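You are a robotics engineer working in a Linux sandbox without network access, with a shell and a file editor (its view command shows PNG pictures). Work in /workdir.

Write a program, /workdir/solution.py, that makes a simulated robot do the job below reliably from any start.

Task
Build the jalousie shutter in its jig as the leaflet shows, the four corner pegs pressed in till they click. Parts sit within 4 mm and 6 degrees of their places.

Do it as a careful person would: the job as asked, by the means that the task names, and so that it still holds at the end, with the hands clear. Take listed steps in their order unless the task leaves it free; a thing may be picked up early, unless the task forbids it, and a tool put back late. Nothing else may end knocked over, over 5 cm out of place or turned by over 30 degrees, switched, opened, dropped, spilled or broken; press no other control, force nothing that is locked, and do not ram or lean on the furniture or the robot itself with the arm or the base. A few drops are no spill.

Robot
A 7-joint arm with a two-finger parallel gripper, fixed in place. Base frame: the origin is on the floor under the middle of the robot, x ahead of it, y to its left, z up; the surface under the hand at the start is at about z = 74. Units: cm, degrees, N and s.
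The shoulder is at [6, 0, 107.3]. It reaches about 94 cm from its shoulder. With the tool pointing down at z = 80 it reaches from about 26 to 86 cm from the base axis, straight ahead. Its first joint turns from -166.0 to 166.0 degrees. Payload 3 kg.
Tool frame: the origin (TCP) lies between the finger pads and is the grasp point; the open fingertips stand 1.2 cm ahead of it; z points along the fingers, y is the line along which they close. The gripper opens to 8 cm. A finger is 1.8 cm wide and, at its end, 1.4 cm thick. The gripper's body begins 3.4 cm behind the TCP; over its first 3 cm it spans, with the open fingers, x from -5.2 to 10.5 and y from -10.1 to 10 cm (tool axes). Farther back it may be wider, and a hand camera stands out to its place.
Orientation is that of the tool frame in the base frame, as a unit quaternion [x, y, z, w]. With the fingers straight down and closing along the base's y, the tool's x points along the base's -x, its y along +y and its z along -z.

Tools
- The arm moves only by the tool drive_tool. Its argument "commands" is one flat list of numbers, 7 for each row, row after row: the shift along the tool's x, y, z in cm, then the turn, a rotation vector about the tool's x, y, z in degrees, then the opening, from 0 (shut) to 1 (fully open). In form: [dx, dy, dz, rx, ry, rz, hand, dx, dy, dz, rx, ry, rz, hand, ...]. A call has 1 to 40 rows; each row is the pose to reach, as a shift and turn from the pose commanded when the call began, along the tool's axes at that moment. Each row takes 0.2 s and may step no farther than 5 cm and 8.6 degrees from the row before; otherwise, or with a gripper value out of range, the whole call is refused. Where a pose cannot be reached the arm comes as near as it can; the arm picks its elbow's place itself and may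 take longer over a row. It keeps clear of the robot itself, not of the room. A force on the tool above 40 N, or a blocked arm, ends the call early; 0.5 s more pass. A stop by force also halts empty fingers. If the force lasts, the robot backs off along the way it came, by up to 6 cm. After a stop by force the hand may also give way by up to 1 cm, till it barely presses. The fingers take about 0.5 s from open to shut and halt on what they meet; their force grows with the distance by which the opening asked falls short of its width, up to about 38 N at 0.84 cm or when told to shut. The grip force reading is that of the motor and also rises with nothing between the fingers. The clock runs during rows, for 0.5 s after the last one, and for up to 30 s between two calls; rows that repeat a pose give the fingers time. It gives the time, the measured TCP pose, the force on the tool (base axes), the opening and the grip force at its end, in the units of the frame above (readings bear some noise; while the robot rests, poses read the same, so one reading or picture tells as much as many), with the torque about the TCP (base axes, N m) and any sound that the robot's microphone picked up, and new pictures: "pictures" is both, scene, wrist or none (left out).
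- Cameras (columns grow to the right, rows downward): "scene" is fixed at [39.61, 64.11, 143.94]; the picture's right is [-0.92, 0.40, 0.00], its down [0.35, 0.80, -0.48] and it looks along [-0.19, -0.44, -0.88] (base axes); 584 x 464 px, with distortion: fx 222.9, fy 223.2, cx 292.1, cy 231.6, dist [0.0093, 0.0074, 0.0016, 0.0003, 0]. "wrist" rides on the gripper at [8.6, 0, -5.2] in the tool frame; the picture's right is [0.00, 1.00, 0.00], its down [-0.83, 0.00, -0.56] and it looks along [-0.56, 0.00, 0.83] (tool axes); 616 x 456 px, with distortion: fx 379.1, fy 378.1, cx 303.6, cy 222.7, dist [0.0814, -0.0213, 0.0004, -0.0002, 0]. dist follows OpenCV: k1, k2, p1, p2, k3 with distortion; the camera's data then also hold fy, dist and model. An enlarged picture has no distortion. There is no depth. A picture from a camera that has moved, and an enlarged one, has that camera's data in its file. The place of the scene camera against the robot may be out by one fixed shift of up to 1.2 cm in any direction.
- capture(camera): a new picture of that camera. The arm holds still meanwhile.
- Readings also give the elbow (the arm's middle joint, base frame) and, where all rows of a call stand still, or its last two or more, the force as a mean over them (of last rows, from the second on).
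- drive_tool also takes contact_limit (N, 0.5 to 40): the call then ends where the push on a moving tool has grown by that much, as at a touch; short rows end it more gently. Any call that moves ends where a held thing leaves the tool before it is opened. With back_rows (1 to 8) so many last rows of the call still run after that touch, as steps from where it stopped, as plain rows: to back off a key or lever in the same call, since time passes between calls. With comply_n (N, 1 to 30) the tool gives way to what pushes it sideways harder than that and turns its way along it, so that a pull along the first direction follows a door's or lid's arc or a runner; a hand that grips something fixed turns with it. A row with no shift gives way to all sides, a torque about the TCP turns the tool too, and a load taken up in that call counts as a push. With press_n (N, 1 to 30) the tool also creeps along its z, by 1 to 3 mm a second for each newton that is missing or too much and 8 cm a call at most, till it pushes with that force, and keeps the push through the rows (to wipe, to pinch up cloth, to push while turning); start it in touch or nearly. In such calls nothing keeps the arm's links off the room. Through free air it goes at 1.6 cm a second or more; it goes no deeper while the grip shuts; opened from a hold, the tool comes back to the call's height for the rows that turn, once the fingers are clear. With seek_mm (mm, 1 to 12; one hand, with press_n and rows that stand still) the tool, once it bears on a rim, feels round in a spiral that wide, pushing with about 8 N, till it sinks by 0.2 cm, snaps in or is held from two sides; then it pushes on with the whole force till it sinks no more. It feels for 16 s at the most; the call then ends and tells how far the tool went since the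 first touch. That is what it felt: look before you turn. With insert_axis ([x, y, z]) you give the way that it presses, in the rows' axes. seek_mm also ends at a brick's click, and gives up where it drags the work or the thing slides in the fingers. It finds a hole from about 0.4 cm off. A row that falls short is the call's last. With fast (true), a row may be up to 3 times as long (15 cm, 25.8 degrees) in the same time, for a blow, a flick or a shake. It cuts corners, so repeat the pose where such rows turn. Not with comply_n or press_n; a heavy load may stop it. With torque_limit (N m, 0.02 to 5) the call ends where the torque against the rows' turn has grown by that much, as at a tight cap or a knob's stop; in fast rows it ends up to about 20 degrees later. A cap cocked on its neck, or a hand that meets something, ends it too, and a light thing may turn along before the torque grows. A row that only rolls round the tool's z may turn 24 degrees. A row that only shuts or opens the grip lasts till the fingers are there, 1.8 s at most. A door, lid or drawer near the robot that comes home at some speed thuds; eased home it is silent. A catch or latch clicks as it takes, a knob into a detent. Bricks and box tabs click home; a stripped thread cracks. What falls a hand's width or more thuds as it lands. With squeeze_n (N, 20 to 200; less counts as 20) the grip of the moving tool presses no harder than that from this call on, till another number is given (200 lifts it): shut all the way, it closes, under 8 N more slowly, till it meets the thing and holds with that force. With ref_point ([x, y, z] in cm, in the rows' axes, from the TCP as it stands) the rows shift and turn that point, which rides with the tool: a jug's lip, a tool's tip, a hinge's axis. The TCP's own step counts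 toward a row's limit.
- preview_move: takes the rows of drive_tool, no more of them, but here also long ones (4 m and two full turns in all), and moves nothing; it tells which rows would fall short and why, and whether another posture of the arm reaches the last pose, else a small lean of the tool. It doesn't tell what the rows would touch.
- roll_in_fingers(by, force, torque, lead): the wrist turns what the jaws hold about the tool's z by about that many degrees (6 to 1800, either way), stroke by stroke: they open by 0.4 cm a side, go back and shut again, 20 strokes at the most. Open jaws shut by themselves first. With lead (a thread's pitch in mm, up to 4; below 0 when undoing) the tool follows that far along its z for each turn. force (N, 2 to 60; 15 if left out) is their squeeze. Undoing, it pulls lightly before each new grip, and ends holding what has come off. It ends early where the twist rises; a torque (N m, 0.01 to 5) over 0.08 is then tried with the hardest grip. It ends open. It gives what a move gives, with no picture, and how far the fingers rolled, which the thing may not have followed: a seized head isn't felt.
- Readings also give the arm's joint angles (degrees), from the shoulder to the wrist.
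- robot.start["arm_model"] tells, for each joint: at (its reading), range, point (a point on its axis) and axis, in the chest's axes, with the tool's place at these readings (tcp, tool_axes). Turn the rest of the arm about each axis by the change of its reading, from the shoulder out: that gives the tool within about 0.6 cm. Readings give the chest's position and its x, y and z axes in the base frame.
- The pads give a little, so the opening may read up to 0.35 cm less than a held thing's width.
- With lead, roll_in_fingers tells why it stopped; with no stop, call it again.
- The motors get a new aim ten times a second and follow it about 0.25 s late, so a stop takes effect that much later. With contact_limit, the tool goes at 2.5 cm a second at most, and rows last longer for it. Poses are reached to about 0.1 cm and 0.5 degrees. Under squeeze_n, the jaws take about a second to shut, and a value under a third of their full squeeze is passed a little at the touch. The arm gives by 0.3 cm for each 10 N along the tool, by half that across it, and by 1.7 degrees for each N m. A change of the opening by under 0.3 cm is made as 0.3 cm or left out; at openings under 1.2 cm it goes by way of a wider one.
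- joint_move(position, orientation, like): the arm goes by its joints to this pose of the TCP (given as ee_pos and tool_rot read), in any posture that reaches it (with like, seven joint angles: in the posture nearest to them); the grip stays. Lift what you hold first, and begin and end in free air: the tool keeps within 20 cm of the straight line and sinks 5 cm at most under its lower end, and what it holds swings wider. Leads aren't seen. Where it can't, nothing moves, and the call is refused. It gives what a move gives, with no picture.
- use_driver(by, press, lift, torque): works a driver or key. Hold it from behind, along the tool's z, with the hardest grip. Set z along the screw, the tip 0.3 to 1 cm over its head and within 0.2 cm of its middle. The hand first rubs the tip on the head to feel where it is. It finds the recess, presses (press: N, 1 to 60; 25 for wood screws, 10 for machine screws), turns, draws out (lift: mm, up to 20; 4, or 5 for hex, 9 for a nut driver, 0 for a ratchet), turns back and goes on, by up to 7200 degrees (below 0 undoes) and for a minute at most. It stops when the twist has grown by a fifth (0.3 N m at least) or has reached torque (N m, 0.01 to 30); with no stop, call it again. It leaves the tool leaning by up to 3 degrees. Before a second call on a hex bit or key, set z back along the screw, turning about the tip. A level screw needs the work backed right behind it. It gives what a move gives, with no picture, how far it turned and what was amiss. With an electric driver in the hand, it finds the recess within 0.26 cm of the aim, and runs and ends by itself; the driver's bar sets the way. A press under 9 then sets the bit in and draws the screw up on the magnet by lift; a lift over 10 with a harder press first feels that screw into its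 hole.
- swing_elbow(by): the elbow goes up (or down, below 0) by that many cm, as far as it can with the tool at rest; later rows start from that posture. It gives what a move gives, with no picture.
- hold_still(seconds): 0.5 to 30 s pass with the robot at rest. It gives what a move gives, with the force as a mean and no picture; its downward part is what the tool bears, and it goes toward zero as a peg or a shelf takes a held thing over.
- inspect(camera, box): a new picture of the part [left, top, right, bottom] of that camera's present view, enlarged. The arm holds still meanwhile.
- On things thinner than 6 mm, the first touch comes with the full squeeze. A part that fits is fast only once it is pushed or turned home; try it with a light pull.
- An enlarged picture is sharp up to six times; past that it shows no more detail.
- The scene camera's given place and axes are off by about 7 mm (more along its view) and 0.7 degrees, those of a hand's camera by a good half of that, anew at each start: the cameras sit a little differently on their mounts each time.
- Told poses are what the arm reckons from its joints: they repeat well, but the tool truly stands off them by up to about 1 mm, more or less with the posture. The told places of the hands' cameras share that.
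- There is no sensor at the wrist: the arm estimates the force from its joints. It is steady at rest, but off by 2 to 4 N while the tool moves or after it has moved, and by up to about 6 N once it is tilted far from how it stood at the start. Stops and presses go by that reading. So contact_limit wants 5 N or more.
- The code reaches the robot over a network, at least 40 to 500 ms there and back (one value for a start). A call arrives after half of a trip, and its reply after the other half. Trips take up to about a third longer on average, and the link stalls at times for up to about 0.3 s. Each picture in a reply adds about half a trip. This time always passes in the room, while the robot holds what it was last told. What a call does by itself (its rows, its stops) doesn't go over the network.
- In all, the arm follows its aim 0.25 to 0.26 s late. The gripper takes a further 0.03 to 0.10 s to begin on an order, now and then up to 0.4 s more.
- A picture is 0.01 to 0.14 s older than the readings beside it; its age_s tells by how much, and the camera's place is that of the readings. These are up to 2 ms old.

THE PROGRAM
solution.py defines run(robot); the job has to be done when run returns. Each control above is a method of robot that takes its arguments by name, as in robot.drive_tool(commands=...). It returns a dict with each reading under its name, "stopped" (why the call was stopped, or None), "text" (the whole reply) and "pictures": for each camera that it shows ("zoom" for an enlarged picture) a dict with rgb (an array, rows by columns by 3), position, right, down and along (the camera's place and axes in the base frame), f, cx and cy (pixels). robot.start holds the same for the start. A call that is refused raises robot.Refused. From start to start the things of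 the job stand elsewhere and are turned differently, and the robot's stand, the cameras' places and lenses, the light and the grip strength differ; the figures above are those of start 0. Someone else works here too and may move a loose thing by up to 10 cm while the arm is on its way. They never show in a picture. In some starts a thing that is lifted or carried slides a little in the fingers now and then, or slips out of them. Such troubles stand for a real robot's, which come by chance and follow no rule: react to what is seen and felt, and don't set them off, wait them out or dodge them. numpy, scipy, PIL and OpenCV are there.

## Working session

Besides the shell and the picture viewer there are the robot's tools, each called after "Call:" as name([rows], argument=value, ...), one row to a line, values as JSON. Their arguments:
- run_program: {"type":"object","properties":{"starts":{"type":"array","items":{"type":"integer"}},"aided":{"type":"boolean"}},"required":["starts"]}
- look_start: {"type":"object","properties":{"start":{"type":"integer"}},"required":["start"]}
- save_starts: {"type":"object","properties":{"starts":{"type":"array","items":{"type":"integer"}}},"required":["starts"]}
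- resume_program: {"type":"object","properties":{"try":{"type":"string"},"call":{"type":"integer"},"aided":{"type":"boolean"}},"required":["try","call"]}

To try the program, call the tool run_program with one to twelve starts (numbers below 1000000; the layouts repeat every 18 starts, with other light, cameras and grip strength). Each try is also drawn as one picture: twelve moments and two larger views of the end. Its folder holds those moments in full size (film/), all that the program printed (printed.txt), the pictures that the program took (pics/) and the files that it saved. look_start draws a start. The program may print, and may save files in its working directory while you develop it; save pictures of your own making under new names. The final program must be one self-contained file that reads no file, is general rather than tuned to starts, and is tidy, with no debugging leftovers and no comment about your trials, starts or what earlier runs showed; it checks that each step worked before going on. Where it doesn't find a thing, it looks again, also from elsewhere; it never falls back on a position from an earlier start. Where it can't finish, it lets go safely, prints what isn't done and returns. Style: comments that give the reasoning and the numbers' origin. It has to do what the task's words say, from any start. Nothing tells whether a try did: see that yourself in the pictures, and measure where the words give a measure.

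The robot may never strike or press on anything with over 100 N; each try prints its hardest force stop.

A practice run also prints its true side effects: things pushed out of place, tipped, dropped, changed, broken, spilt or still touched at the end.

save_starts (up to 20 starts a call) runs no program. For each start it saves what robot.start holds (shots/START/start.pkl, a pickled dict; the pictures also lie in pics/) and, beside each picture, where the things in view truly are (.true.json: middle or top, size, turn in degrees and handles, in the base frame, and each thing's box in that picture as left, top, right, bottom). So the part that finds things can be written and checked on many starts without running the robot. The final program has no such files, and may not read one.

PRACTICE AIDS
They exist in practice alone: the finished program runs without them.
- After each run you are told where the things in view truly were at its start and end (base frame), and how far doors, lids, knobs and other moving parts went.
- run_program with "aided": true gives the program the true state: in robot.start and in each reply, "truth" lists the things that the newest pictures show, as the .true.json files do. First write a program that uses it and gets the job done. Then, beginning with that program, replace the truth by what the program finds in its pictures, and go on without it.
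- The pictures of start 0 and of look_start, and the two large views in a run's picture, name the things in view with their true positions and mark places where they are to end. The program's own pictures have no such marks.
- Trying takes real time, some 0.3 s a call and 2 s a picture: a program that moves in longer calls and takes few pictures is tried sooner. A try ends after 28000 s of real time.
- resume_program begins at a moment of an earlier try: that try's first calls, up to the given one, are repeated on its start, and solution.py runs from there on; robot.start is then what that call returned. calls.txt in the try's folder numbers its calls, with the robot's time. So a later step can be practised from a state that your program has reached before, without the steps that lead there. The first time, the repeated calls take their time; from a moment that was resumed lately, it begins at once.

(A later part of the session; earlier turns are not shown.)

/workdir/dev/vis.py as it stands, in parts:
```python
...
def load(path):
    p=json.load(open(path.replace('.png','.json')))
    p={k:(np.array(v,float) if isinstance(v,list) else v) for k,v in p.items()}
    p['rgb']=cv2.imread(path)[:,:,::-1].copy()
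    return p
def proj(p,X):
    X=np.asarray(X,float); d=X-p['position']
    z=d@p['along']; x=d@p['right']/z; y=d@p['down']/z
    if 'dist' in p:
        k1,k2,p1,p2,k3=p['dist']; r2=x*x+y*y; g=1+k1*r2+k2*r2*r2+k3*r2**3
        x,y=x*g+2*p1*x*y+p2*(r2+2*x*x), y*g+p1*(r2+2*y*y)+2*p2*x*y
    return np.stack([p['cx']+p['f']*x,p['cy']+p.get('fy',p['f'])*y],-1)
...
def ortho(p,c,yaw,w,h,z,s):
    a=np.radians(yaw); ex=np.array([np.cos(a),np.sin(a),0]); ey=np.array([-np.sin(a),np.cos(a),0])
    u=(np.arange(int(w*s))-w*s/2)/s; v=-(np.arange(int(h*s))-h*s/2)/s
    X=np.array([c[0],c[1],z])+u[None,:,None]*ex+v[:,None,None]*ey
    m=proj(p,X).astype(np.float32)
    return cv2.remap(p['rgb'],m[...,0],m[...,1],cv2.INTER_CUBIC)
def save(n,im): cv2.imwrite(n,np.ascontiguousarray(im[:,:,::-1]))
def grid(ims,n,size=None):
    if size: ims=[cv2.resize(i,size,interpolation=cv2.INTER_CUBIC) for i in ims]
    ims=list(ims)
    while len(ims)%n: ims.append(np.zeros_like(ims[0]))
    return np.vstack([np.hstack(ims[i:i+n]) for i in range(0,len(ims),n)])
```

```bash
cd /workdir; ls runs/004_start4/pics/*.png | tr '\n' ' '; python3 -c "
import sys; sys.path.insert(0,'dev')
from vis import *
fs=sorted(glob.glob('runs/004_start4/pics/*.png'))
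ims=[load(f)['rgb'] for f in fs]
save('v/a.png',grid(ims[3:10],3,(616,456)))
save('v/b.png',grid(ims[10:19],3,(616,456)))
save('v/c.png',grid(ims[19:31],3,(616,456)))
"
```

```text
runs/004_start4/pics/000_scene.png runs/004_start4/pics/000_wrist.png runs/004_start4/pics/001_wrist.png runs/004_start4/pics/002_wrist.png runs/004_start4/pics/003_zoom.png runs/004_start4/pics/004_zoom.png runs/004_start4/pics/005_zoom.png runs/004_start4/pics/006_zoom.png runs/004_start4/pics/007_zoom.png runs/004_start4/pics/008_zoom.png runs/004_start4/pics/010_wrist.png runs/004_start4/pics/011_wrist.png runs/004_start4/pics/012_zoom.png runs/004_start4/pics/013_wrist.png runs/004_start4/pics/015_zoom.png runs/004_start4/pics/016_wrist.png runs/004_start4/pics/017_zoom.png runs/004_start4/pics/018_wrist.png runs/004_start4/pics/020_zoom.png runs/004_start4/pics/021_wrist.png runs/004_start4/pics/023_zoom.png runs/004_start4/pics/024_wrist.png runs/004_start4/pics/025_zoom.png runs/004_start4/pics/026_wrist.png runs/004_start4/pics/028_zoom.png runs/004_start4/pics/029_wrist.png runs/004_start4/pics/030_zoom.png runs/004_start4/pics/031_wrist.png runs/004_start4/pics/032_zoom.png runs/004_start4/pics/033_wrist.png runs/004_start4/pics/035_zoom.png 
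```

View /workdir/v/a.png

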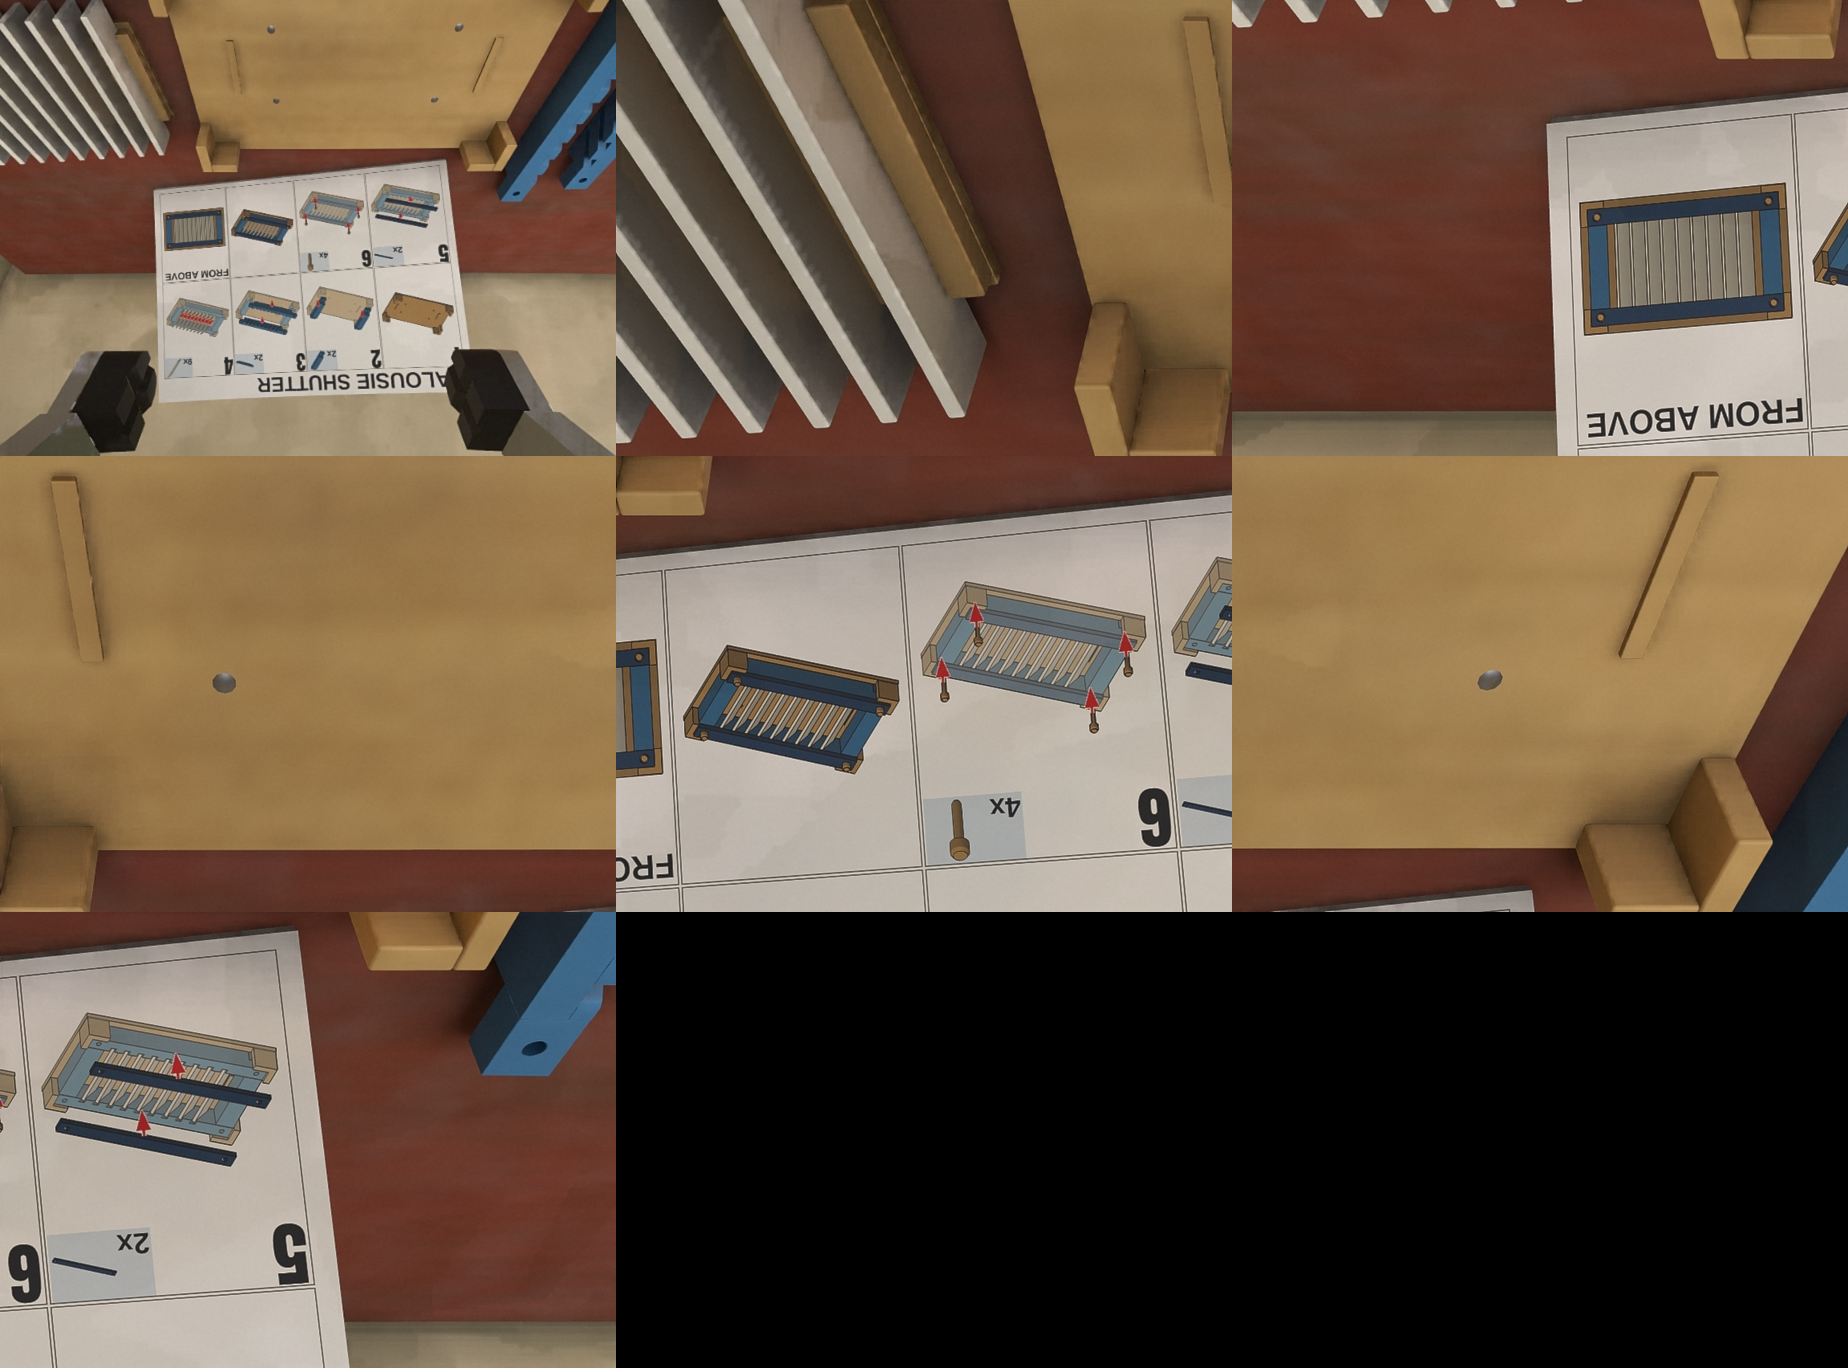

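View /workdir/v/b.png

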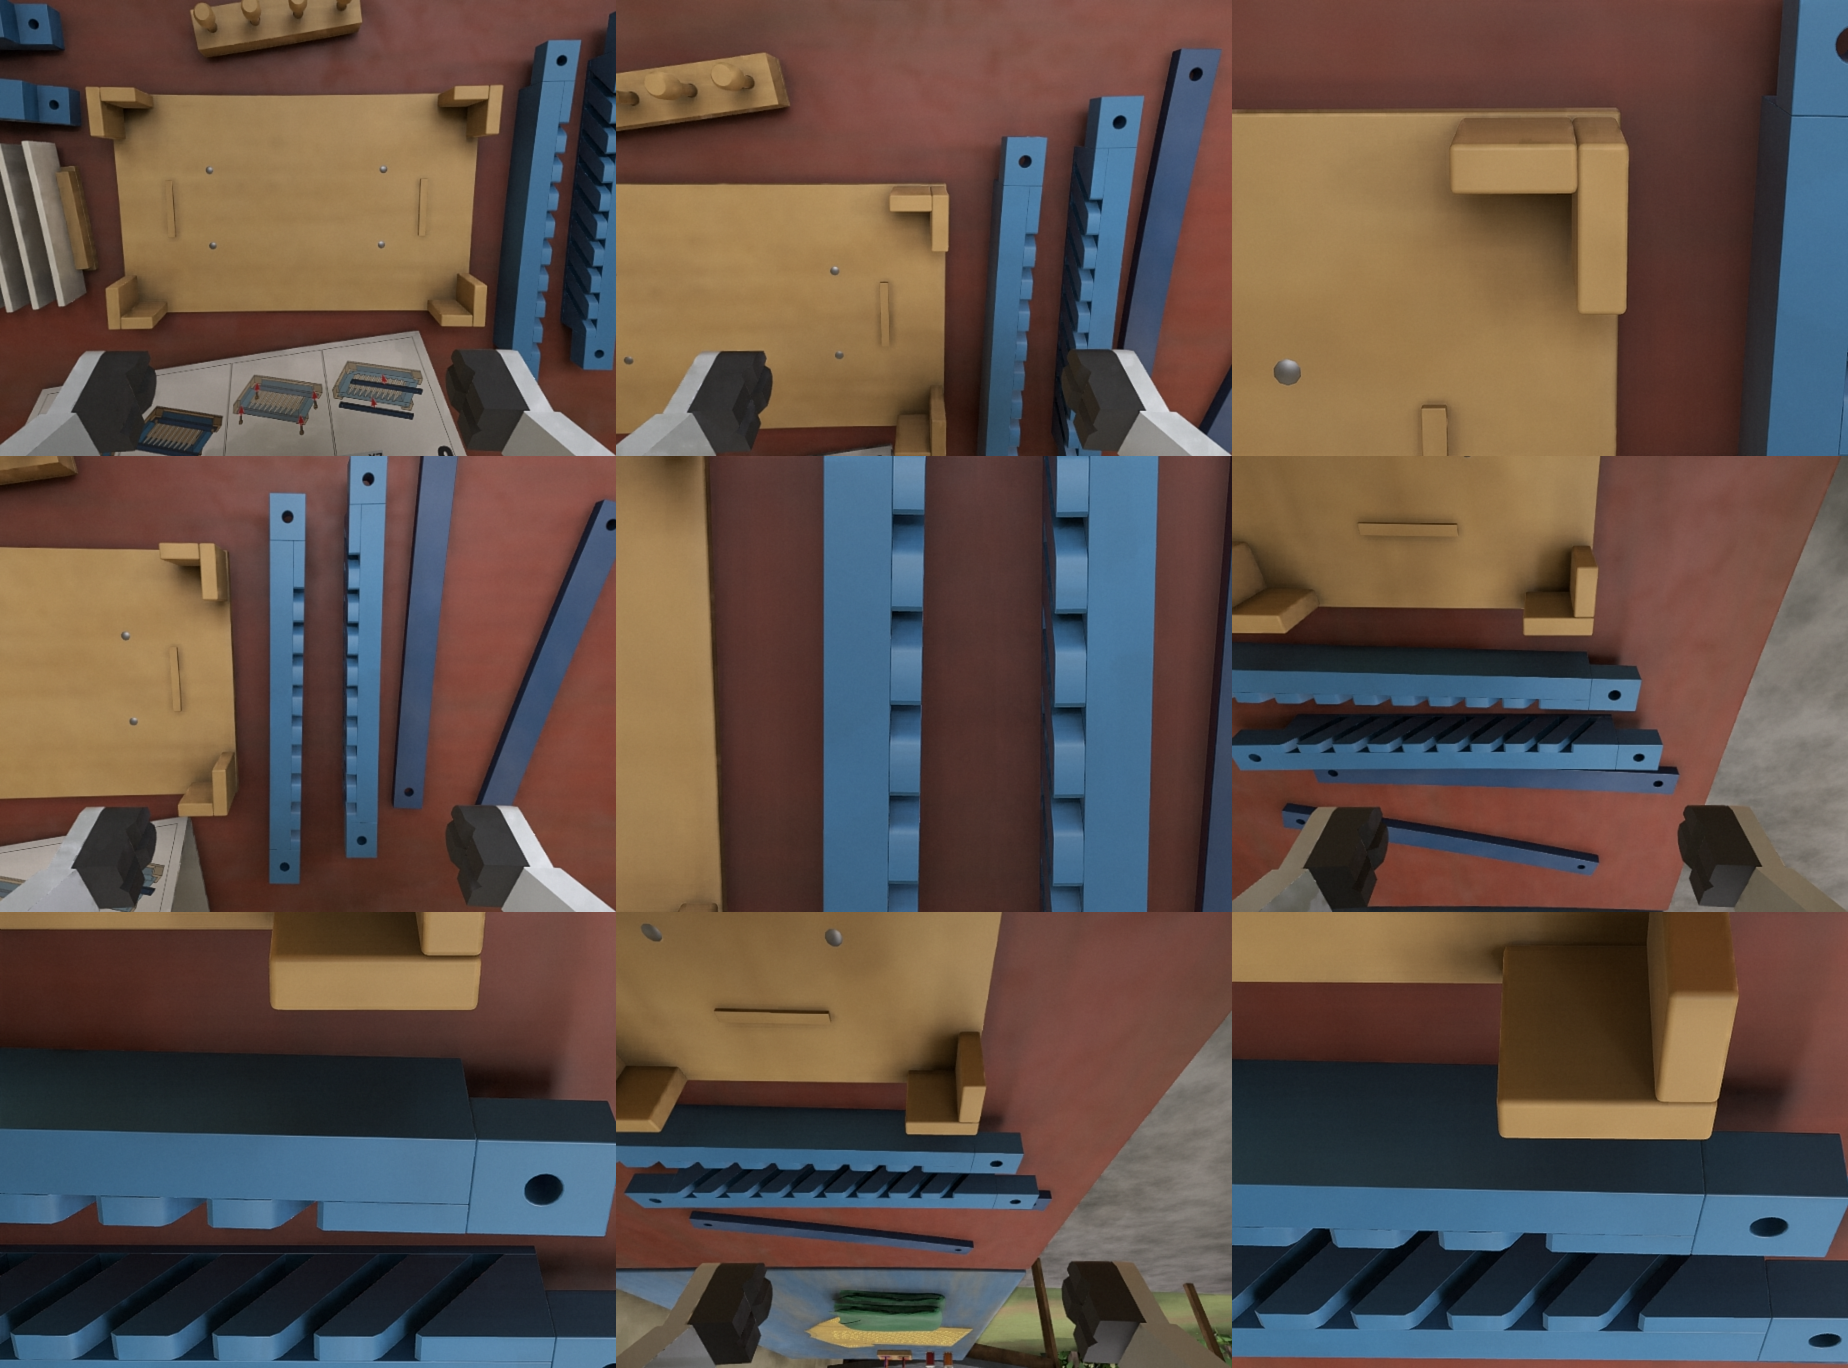

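View /workdir/v/c.png

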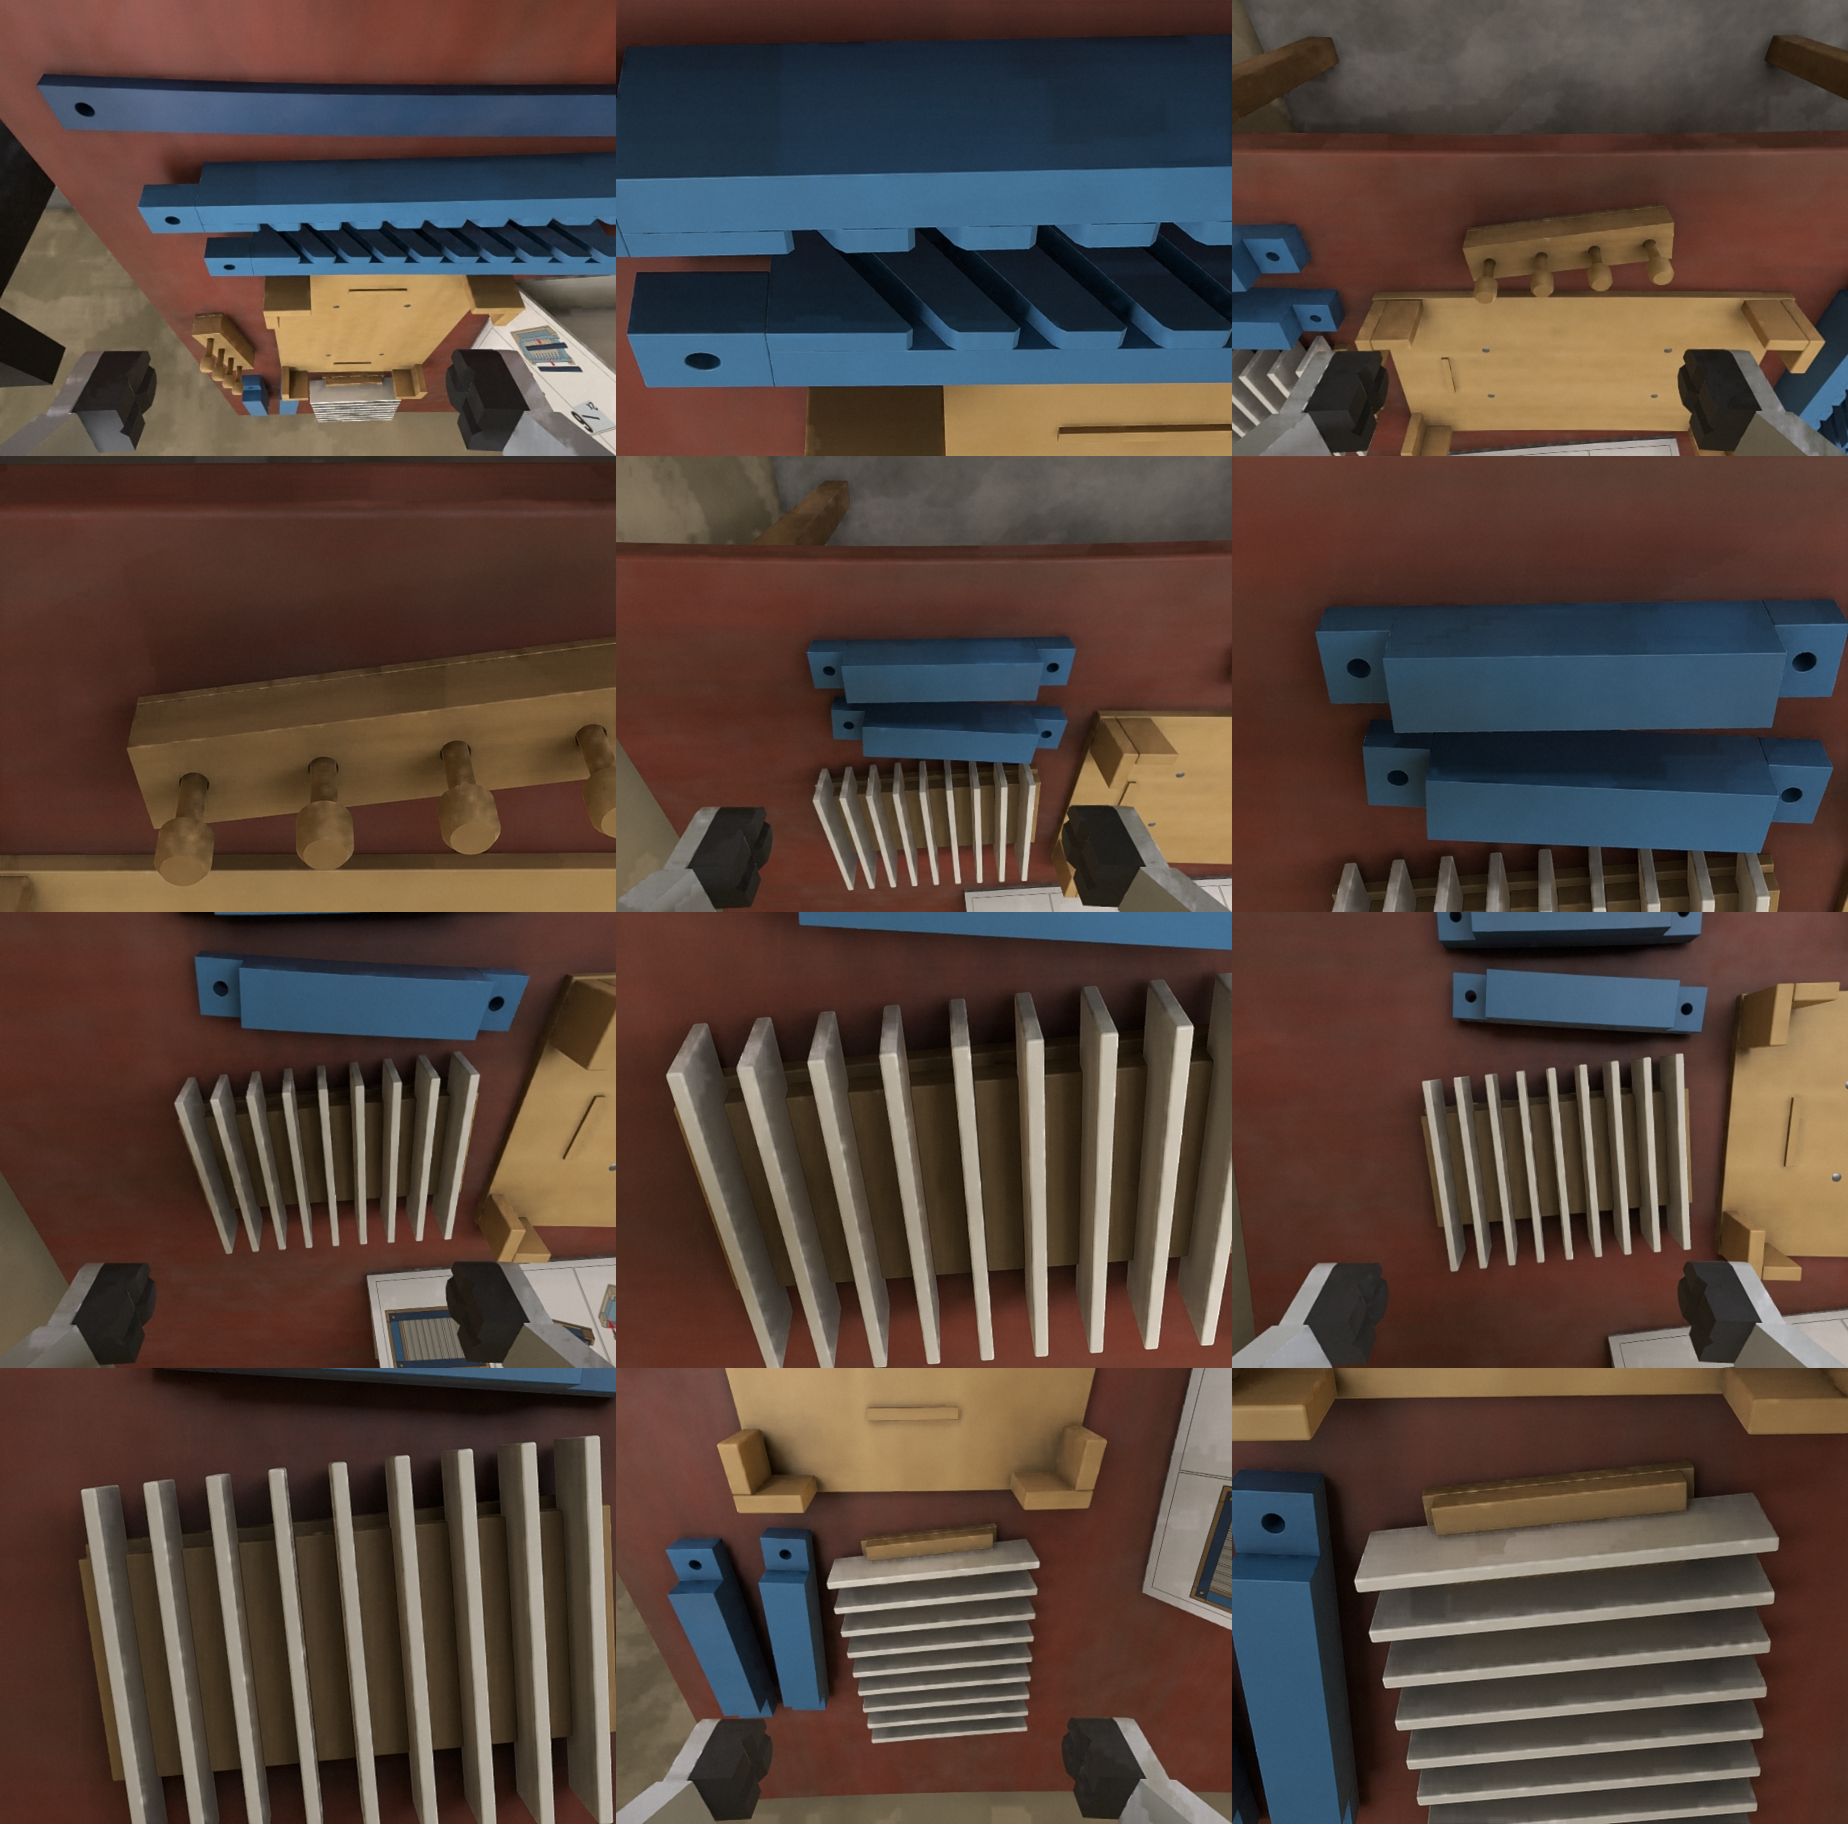

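```bash
cd /workdir; cat > dev/m1.py <<'E'
import sys; sys.path.insert(0,'dev')
from vis import *
from scipy.optimize import least_squares
from scipy.spatial.transform import Rotation as Rot
D='runs/004_start4/pics/'
# dark blobs (holes) and screws -> rough list
for n in ['010_wrist','011_wrist','013_wrist','016_wrist','018_wrist','021_wrist','024_wrist','026_wrist','029_wrist','031_wrist','033_wrist','002_wrist']:
    p=load(D+n+'.png'); im=p['rgb'].astype(np.float32)
    print(n,p['position'],p['along'])
p=load(D+'010_wrist.png')
im=ortho(p,(70,10.5),-90,44,28,75,36)
save('v/a.png',im)
im=cv2.resize(load(D+'023_zoom.png')['rgb'],None,fx=2.5,fy=2.5,interpolation=cv2.INTER_CUBIC)
save('v/b.png',(255*(im/255.)**0.5).astype(np.uint8))
E
python3 dev/m1.py
```

```text
010_wrist [ 63.55  10.57 114.57] [ 0.1574  0.0021 -0.9876]
011_wrist [ 52.55  26.1  105.22] [ 0.2433  0.0025 -0.9699]
013_wrist [ 61.99  34.88 109.51] [ 1.817e-01  8.000e-04 -9.834e-01]
016_wrist [59.88 17.89 99.78] [ 0.0181  0.5607 -0.8278]
018_wrist [59.97 10.42 92.48] [ 0.0116  0.8118 -0.5839]
021_wrist [60.06 59.26 92.4 ] [ 0.0107 -0.8122 -0.5833]
024_wrist [32.03  5.84 98.56] [ 0.5794  0.0034 -0.815 ]
026_wrist [ 34.84 -24.12 100.26] [ 0.5792  0.0014 -0.8152]
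029_wrist [ 50.9  -25.08 100.55] [ 5.751e-01 -1.000e-04 -8.182e-01]
031_wrist [ 62.54 -25.17 107.71] [ 0.1755  0.0015 -0.9844]
033_wrist [ 67.84   0.96 102.57] [ 0.013  -0.5582 -0.8296]
002_wrist [ 45.21   4.09 112.11] [ 0.8092  0.001  -0.5876]
```

View /workdir/v/b.png

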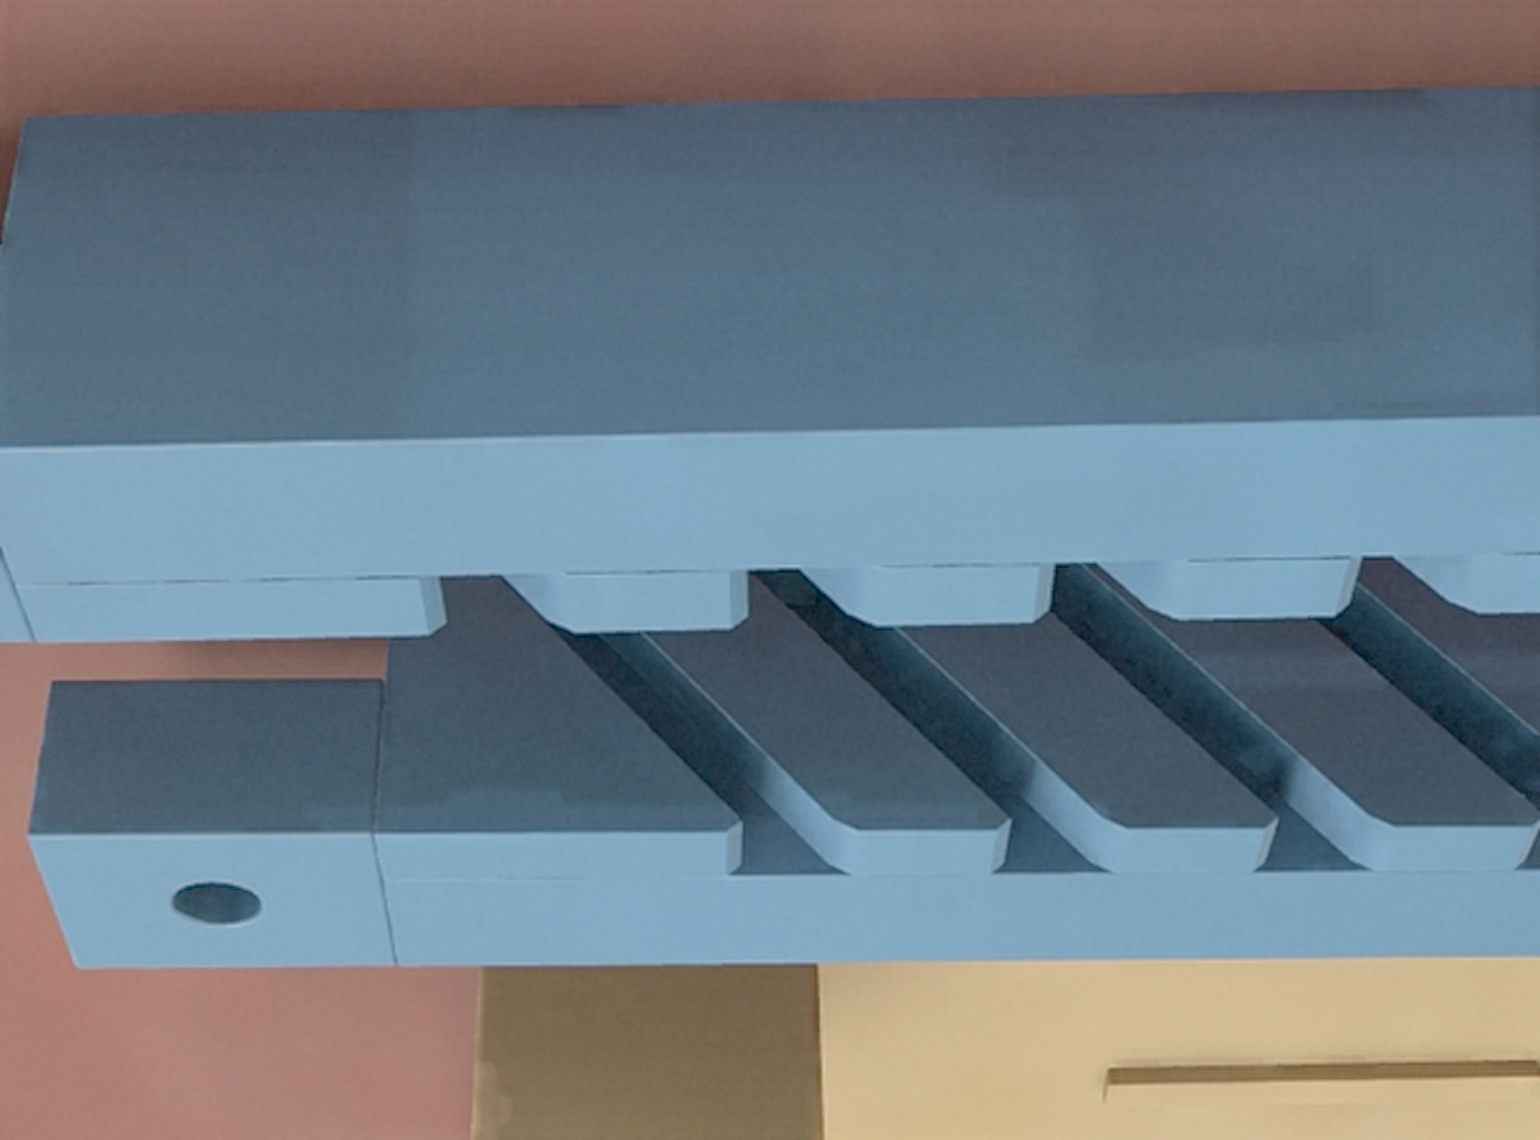

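View /workdir/runs/004_start4/film.png

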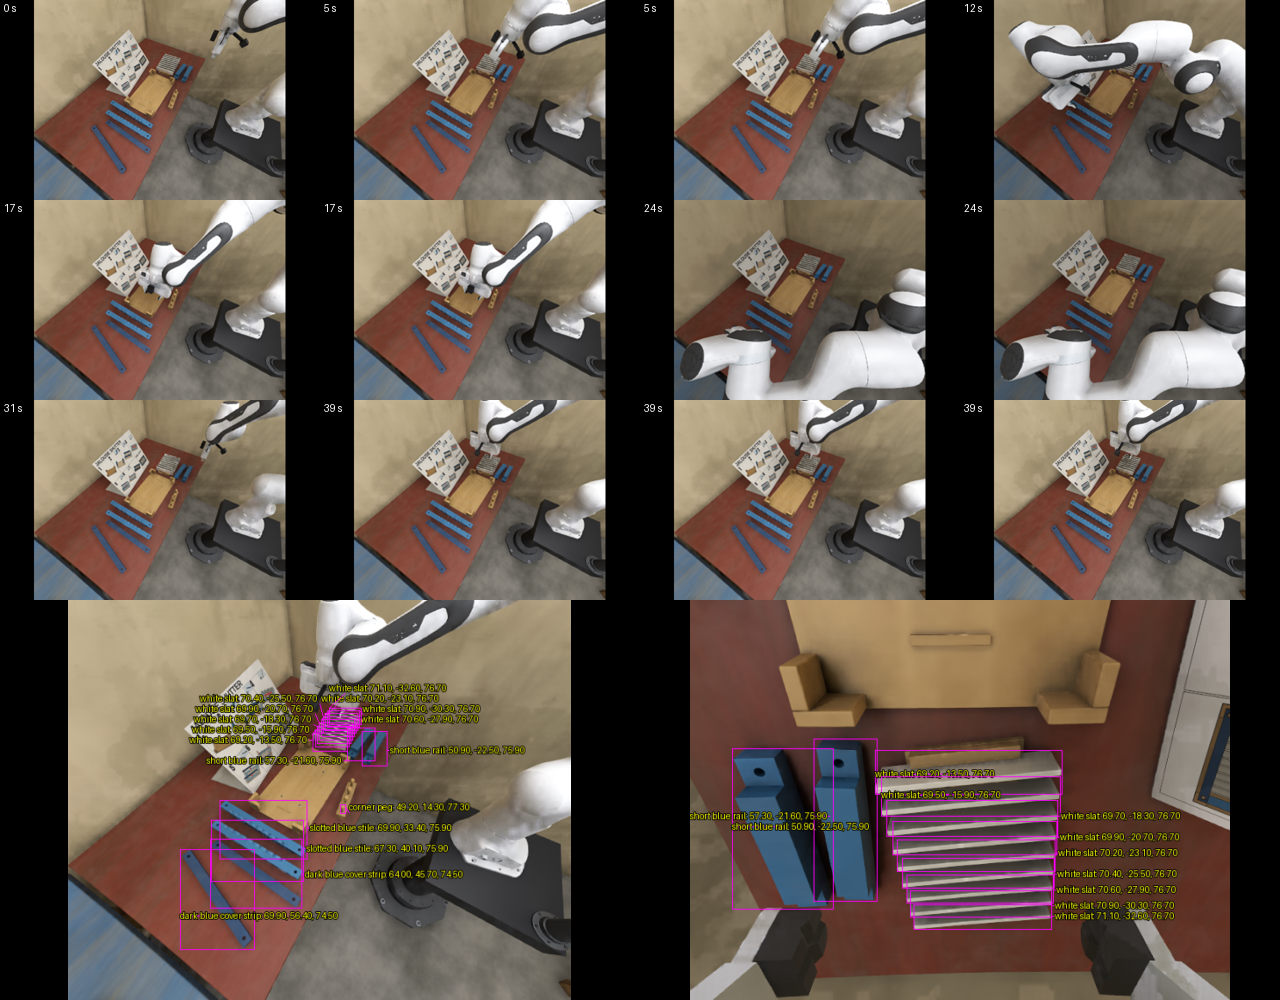

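```bash
cd /workdir; cat > dev/fit.py <<'E'
import sys; sys.path.insert(0,'/workdir/dev')
from vis import *
from scipy.optimize import least_squares
from scipy.spatial.transform import Rotation as Rot
from scipy.ndimage import map_coordinates
import itertools
def corrected(p,d):
    C=np.stack([p['right'],p['down'],p['along']],1)
    q=dict(p); q['position']=p['position']+C@d[:3]
    C=C@Rot.from_rotvec(d[3:6],degrees=True).as_matrix()
    q['right'],q['down'],q['along']=C.T
    return q
def Rz(a): a=np.radians(a); return np.array([[np.cos(a),-np.sin(a),0],[np.sin(a),np.cos(a),0],[0,0,1]])
def box_edges(lo,hi):
    E=[]
    for ax in range(3):
        o=[i for i in range(3) if i!=ax]
        for a,b in itertools.product((0,1),(0,1)):
            A=np.array(lo,float); A[o[0]]=(lo,hi)[a][o[0]]; A[o[1]]=(lo,hi)[b][o[1]]
            B=A.copy(); B[ax]=hi[ax]; E.append((A,B))
    return E
def circle(c,r,n=16):
    t=np.arange(n+1)*2*np.pi/n; r=r/np.cos(np.pi/n)**0.67
    P=np.array(c)+r*np.stack([np.cos(t),np.sin(t),0*t],1)
    return [(P[i],P[i+1]) for i in range(n)]
def hidden(cam,X,boxes,eps=0.06):
    h=np.zeros(len(X),bool)
    for R,t,lo,hi in boxes:
        o=(cam-t)@R; x=(X-t)@R; d=o-x
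        with np.errstate(divide='ignore',invalid='ignore'):
            a=(np.array(lo)+eps-x)/d; b=(np.array(hi)-eps-x)/d
        t0=np.minimum(a,b).max(1); t1=np.maximum(a,b).min(1)
        h|=(t1>np.maximum(t0,0))&(t0<1)
    return h
def search(im,uv,n,r):
    s=np.arange(-r-1,r+1.01,0.5); tg=np.stack([-n[:,1],n[:,0]],1)
    prof=0
    for k in (-1.5,0,1.5):
        P=(uv[:,None]+s[None,:,None]*n[:,None]+k*tg[:,None]).astype(np.float32)
        prof=prof+cv2.remap(im,P[...,0],P[...,1],cv2.INTER_LINEAR)/3
    g=np.linalg.norm(prof[:,2:]-prof[:,:-2],axis=2); s=s[1:-1]
    w=g*np.exp(-0.5*(s/(r*0.7))**2); w[:,0]=w[:,-1]=0
    w[:,1:-1]*=(g[:,1:-1]>=g[:,:-2])&(g[:,1:-1]>=g[:,2:])
    i=np.clip(w.argmax(1),1,len(s)-2); a=np.arange(len(uv))
    g0,g1,g2=g[a,i-1],g[a,i],g[a,i+1]
    off=s[i]+0.5*np.clip(0.5*(g0-g2)/np.minimum(g0-2*g1+g2,-1e-6),-1,1)
    return off,g1*(w.max(1)>0)
def fitall(pics,x0,model,radii,prior=None,verbose=True,mask=None):
    # model(x)-> (edges Nx2x3, boxes, list of per picture deltas)
    x=np.array(x0,float)
    E,_,_=model(x); L=np.linalg.norm(E[:,1]-E[:,0],axis=1)
    idx=[];tt=[]
    for i,l in enumerate(L):
        m=max(1,int(min(l/0.35,25))); idx+= [i]*m; tt+=list(0.1+0.8*(np.arange(m)+0.5)/m if m>1 else [0.5])
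    idx=np.array(idx); tt=np.array(tt)[:,None]
    ims=[cv2.GaussianBlur(p['rgb'].astype(np.float32),(0,0),0.6) for p in pics]
    for r in radii:
        E,B,ds=model(x); X=E[idx,0]*(1-tt)+E[idx,1]*tt; T=(E[idx,1]-E[idx,0])/L[idx,None]
        M=[]
        for p,im,d in zip(pics,ims,ds):
            q=corrected(p,d); z=(X-q['position'])@q['along']; uv=proj(q,X)
            rr=np.linalg.norm(np.cross(X-q['position'],q['along']),axis=1)/np.maximum(z,1e-3)
            ok=(z>3)&(rr<1.1)&(uv[:,0]>5)&(uv[:,0]<im.shape[1]-5)&(uv[:,1]>5)&(uv[:,1]<im.shape[0]-5)
            if 'dist' in p: ok&=~((uv[:,1]>340)&((uv[:,0]<165)|(uv[:,0]>440)))
            ok[ok]=~hidden(q['position'],X[ok],B)
            k=np.flatnonzero(ok)
            if len(k)==0: M.append((k,np.zeros((0,2)),np.zeros((0,2)))); continue
            t=proj(q,X[k]+0.05*T[k])-uv[k]; t/=np.linalg.norm(t,axis=1)[:,None]+1e-9; n=np.stack([t[:,1],-t[:,0]],1)
            off,g=search(im,uv[k],n,max(2,int(r*(p['f']/379)**0.7)))
            s=g>5
            M.append((k[s],(uv[k]+off[:,None]*n)[s],n[s]))
        def res(x):
            E,_,ds=model(x); X=E[idx,0]*(1-tt)+E[idx,1]*tt
            out=[((proj(corrected(p,d),X[k])-m)*n).sum(1)/(p['f']/379)**0.5 for p,d,(k,m,n) in zip(pics,ds,M)]
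            if prior: out.append(prior(x))
            return np.concatenate(out)
        for it in range(3):
            r0=res(x); J=np.stack([(res(x+1e-3*e)-r0)/1e-3 for e in np.eye(len(x))],1)
            nm=sum(len(m[0]) for m in M)
            w=1/(1+(r0/(0.2*r))**2); w[nm:]=1
            x=x-np.linalg.solve(J.T@(w[:,None]*J)+1e-2*np.eye(len(x)),J.T@(w*r0))
        if verbose: print(r,nm,np.median(abs(res(x)[:nm])).round(3))
    return x
def draw(p,d,E,B,s=2):
    q=corrected(p,d); im=cv2.resize(p['rgb'],None,fx=s,fy=s,interpolation=cv2.INTER_CUBIC)
    for a,b in E:
        m=max(2,int(np.linalg.norm(b-a)/0.15)); X=a+np.linspace(0,1,m)[:,None]*(b-a)
        z=(X-q['position'])@q['along']; ok=~hidden(q['position'],X,B)&(z>3)&(np.linalg.norm(np.cross(X-q['position'],q['along']),axis=1)<1.1*z)
        for u in proj(q,X[ok]):
            u=(u+0.5)*s-0.5
            if 0<=u[0]<im.shape[1]-1 and 0<=u[1]<im.shape[0]-1: im[int(round(u[1])),int(round(u[0]))]=(0,255,0)
    return im
E
cat > dev/m2.py <<'E'
from fit import *
D='runs/004_start4/pics/'
names=['010_wrist','011_wrist','012_zoom','013_wrist','015_zoom','016_wrist','017_zoom','018_wrist','020_zoom','021_wrist','023_zoom','024_wrist','026_wrist','028_zoom','029_wrist','031_wrist','033_wrist','035_zoom','002_wrist','005_zoom','007_zoom']
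pics=[load(D+n+'.png') for n in names]
grp=[]; 
for p in pics:
    k=[i for i,q in enumerate(pics) if np.allclose(q['position'],p['position'],atol=0.02)][0]; grp.append(k)
G=sorted(set(grp))
P=dict(hole=15.3,hr=0.5,lap=13.55,lapz=1.9,rhole=8.6,rlap=7.15,rlapz=1.9,jl=18.4,jw=11.4,jt=0.8,px=17.1,py=10.1,pt=1.2,ph=4.6,plx=13.8,ply=6.8,rx=13.4,rw=0.5,rh=0.3,rl=3.,pt2=1.2,ply2=11.3)
keys=list(P)
poses=[(69.9,33.4,-1),(67.3,40.1,0),(64,45.7,-2),(69.9,56.4,-16),(50.9,-22.5,91),(57.3,-21.6,86),(69.3,10.6,89.6)]
def model(x):
    he=x[:6]; ps=x[6:27].reshape(7,3); p=dict(zip(keys,x[27:27+len(keys)])); dd=x[27+len(keys):].reshape(-1,6)
    E=[];B=[]
    for i,(a,b,c) in enumerate(ps):
        R=Rz(c); t=np.array([a,b,74.]); e=[];bx=[]
        def prism(prof,w):
            for j in range(len(prof)):
                u,v=prof[j],prof[(j+1)%len(prof)]
                for s in (-w,w): e.append((np.array([u[0],s,u[1]]),np.array([v[0],s,v[1]])))
                e.append((np.array([u[0],-w,u[1]]),np.array([u[0],w,u[1]])))
        if i<2:
            l,z=p['lap'],p['lapz']
            prism([(-17,3.8),(17,3.8),(17,z),(l,z),(l,0),(-l,0),(-l,z),(-17,z)],1.4)
            bx=[((-17,-1.4,z),(17,1.4,3.8)),((-l,-1.4,0),(l,1.4,3.8))]
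            for s in (-1,1): e+=circle((s*p['hole'],0,3.8),p['hr'])
        elif i<4:
            bx=[((-17,-1.4,0),(17,1.4,1))]; e=box_edges(*bx[0])
            for s in (-1,1): e+=circle((s*p['hole'],0,1),p['hr'])
        elif i<6:
            l,z=p['rlap'],p['rlapz']
            prism([(-10,0),(10,0),(10,z),(l,z),(l,3.8),(-l,3.8),(-l,z),(-10,z)],1.7)
            bx=[((-10,-1.7,0),(10,1.7,z)),((-l,-1.7,0),(l,1.7,3.8))]
            for s in (-1,1): e+=circle((s*p['rhole'],0,z),p['hr'])
        else:
            bx=[((-p['jl'],-p['jw'],0),(p['jl'],p['jw'],p['jt']))]
            def srt(a,b): return (np.minimum(a,b),np.maximum(a,b))
            for s in (-1,1):
                bx.append(srt((s*p['rx'],-p['rl'],p['jt']),(s*(p['rx']-p['rw']),p['rl'],p['jt']+p['rh'])))
                for u in (-1,1):
                    bx.append(srt((s*p['px'],u*p['ply'],p['jt']),(s*(p['px']+p['pt']),u*p['ply2'],p['jt']+p['ph'])))
                    bx.append(srt((s*p['plx'],u*p['py'],p['jt']),(s*p['px'],u*(p['py']+p['pt2']),p['jt']+p['ph'])))
            for b in bx: e+=box_edges(*b)
        E.append(np.array(e)@R.T+t); B+=[(R,t,lo,hi) for lo,hi in bx]
    return np.concatenate(E),B,[he+dd[G.index(g)] for g in grp]
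x0=np.r_[np.zeros(6),np.ravel(poses),list(P.values()),np.zeros(6*len(G))]
n0=27+len(keys)
def prior(w):
    def f(x):
        return np.r_[(x[n0:].reshape(-1,6)*[w,w,w,w*2,w*2,w*2]).ravel(),(x[6:24]-x0[6:24])*np.tile([10,10,1],6),(x[27:n0]-x0[27:n0])*pw]
    return f
if __name__=='__main__':
    pw=100
    x=fitall(pics,x0,model,[12,10,8,6],prior(1000))
    pw=1
    x=fitall(pics,x,model,[8,6,4,3,2,2],prior(60))
    np.save('dev/m2.npy',x)
    print(x[:6].round(3)); print(x[6:27].reshape(7,3).round(2)); print({k:round(float(v),2) for k,v in zip(keys,x[27:])}); print(x[n0:].reshape(-1,6).round(2))
    E,B,ds=model(x)
    save('v/a.png',grid([draw(pics[i],ds[i],E,B,1.5) for i in (0,2,6,13)],2,(924,684)))
E
time python3 dev/m2.py
```

```text
12 9535 1.579
10 10105 0.861
8 10360 0.675
6 10265 0.557
8 10658 0.367
6 10856 0.314
4 10642 0.286
3 10534 0.271
2 10338 0.255
2 10328 0.252
[ 0.101 -0.343 -0.221 -0.111 -0.031  0.248]
[[ 69.94  33.46  -1.35]
 [ 67.35  40.1    0.28]
 [ 64.1   45.74  -2.22]
 [ 69.99  56.47 -15.65]
 [ 50.89 -22.43  90.67]
 [ 57.28 -21.57  86.29]
 [ 68.03  10.03  89.94]]
{'hole': 15.31, 'hr': 0.44, 'lap': 13.58, 'lapz': 1.95, 'rhole': 8.6, 'rlap': 7.15, 'rlapz': 1.89, 'jl': 18.37, 'jw': 11.38, 'jt': 0.92, 'px': 17.1, 'py': 10.12, 'pt': 1.15, 'ph': 4.23, 'plx': 14.11, 'ply': 7.11, 'rx': 13.49, 'rw': 0.65, 'rh': 0.27, 'rl': 2.98, 'pt2': 1.13, 'ply2': 11.26}
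[[ 0.03  0.03  0.03 -0.    0.01  0.01]
 [ 0.01  0.01  0.   -0.    0.    0.  ]
 [ 0.   -0.    0.    0.    0.    0.  ]
 [ 0.01  0.01 -0.   -0.    0.    0.  ]
 [ 0.03  0.01  0.   -0.    0.   -0.  ]
 [ 0.01 -0.03  0.    0.   -0.   -0.  ]
 [-0.04 -0.05  0.    0.01 -0.   -0.  ]
 [ 0.01  0.01 -0.01 -0.    0.   -0.  ]
 [-0.01 -0.01 -0.03  0.   -0.   -0.  ]
 [-0.06 -0.02  0.    0.   -0.01  0.  ]
 [ 0.02  0.05  0.   -0.01  0.    0.  ]
 [ 0.02  0.02 -0.01 -0.    0.    0.  ]
 [-0.03 -0.04  0.    0.01 -0.01 -0.  ]]
real	0m15.895s
user	0m16.482s
sys	0m0.323s
```

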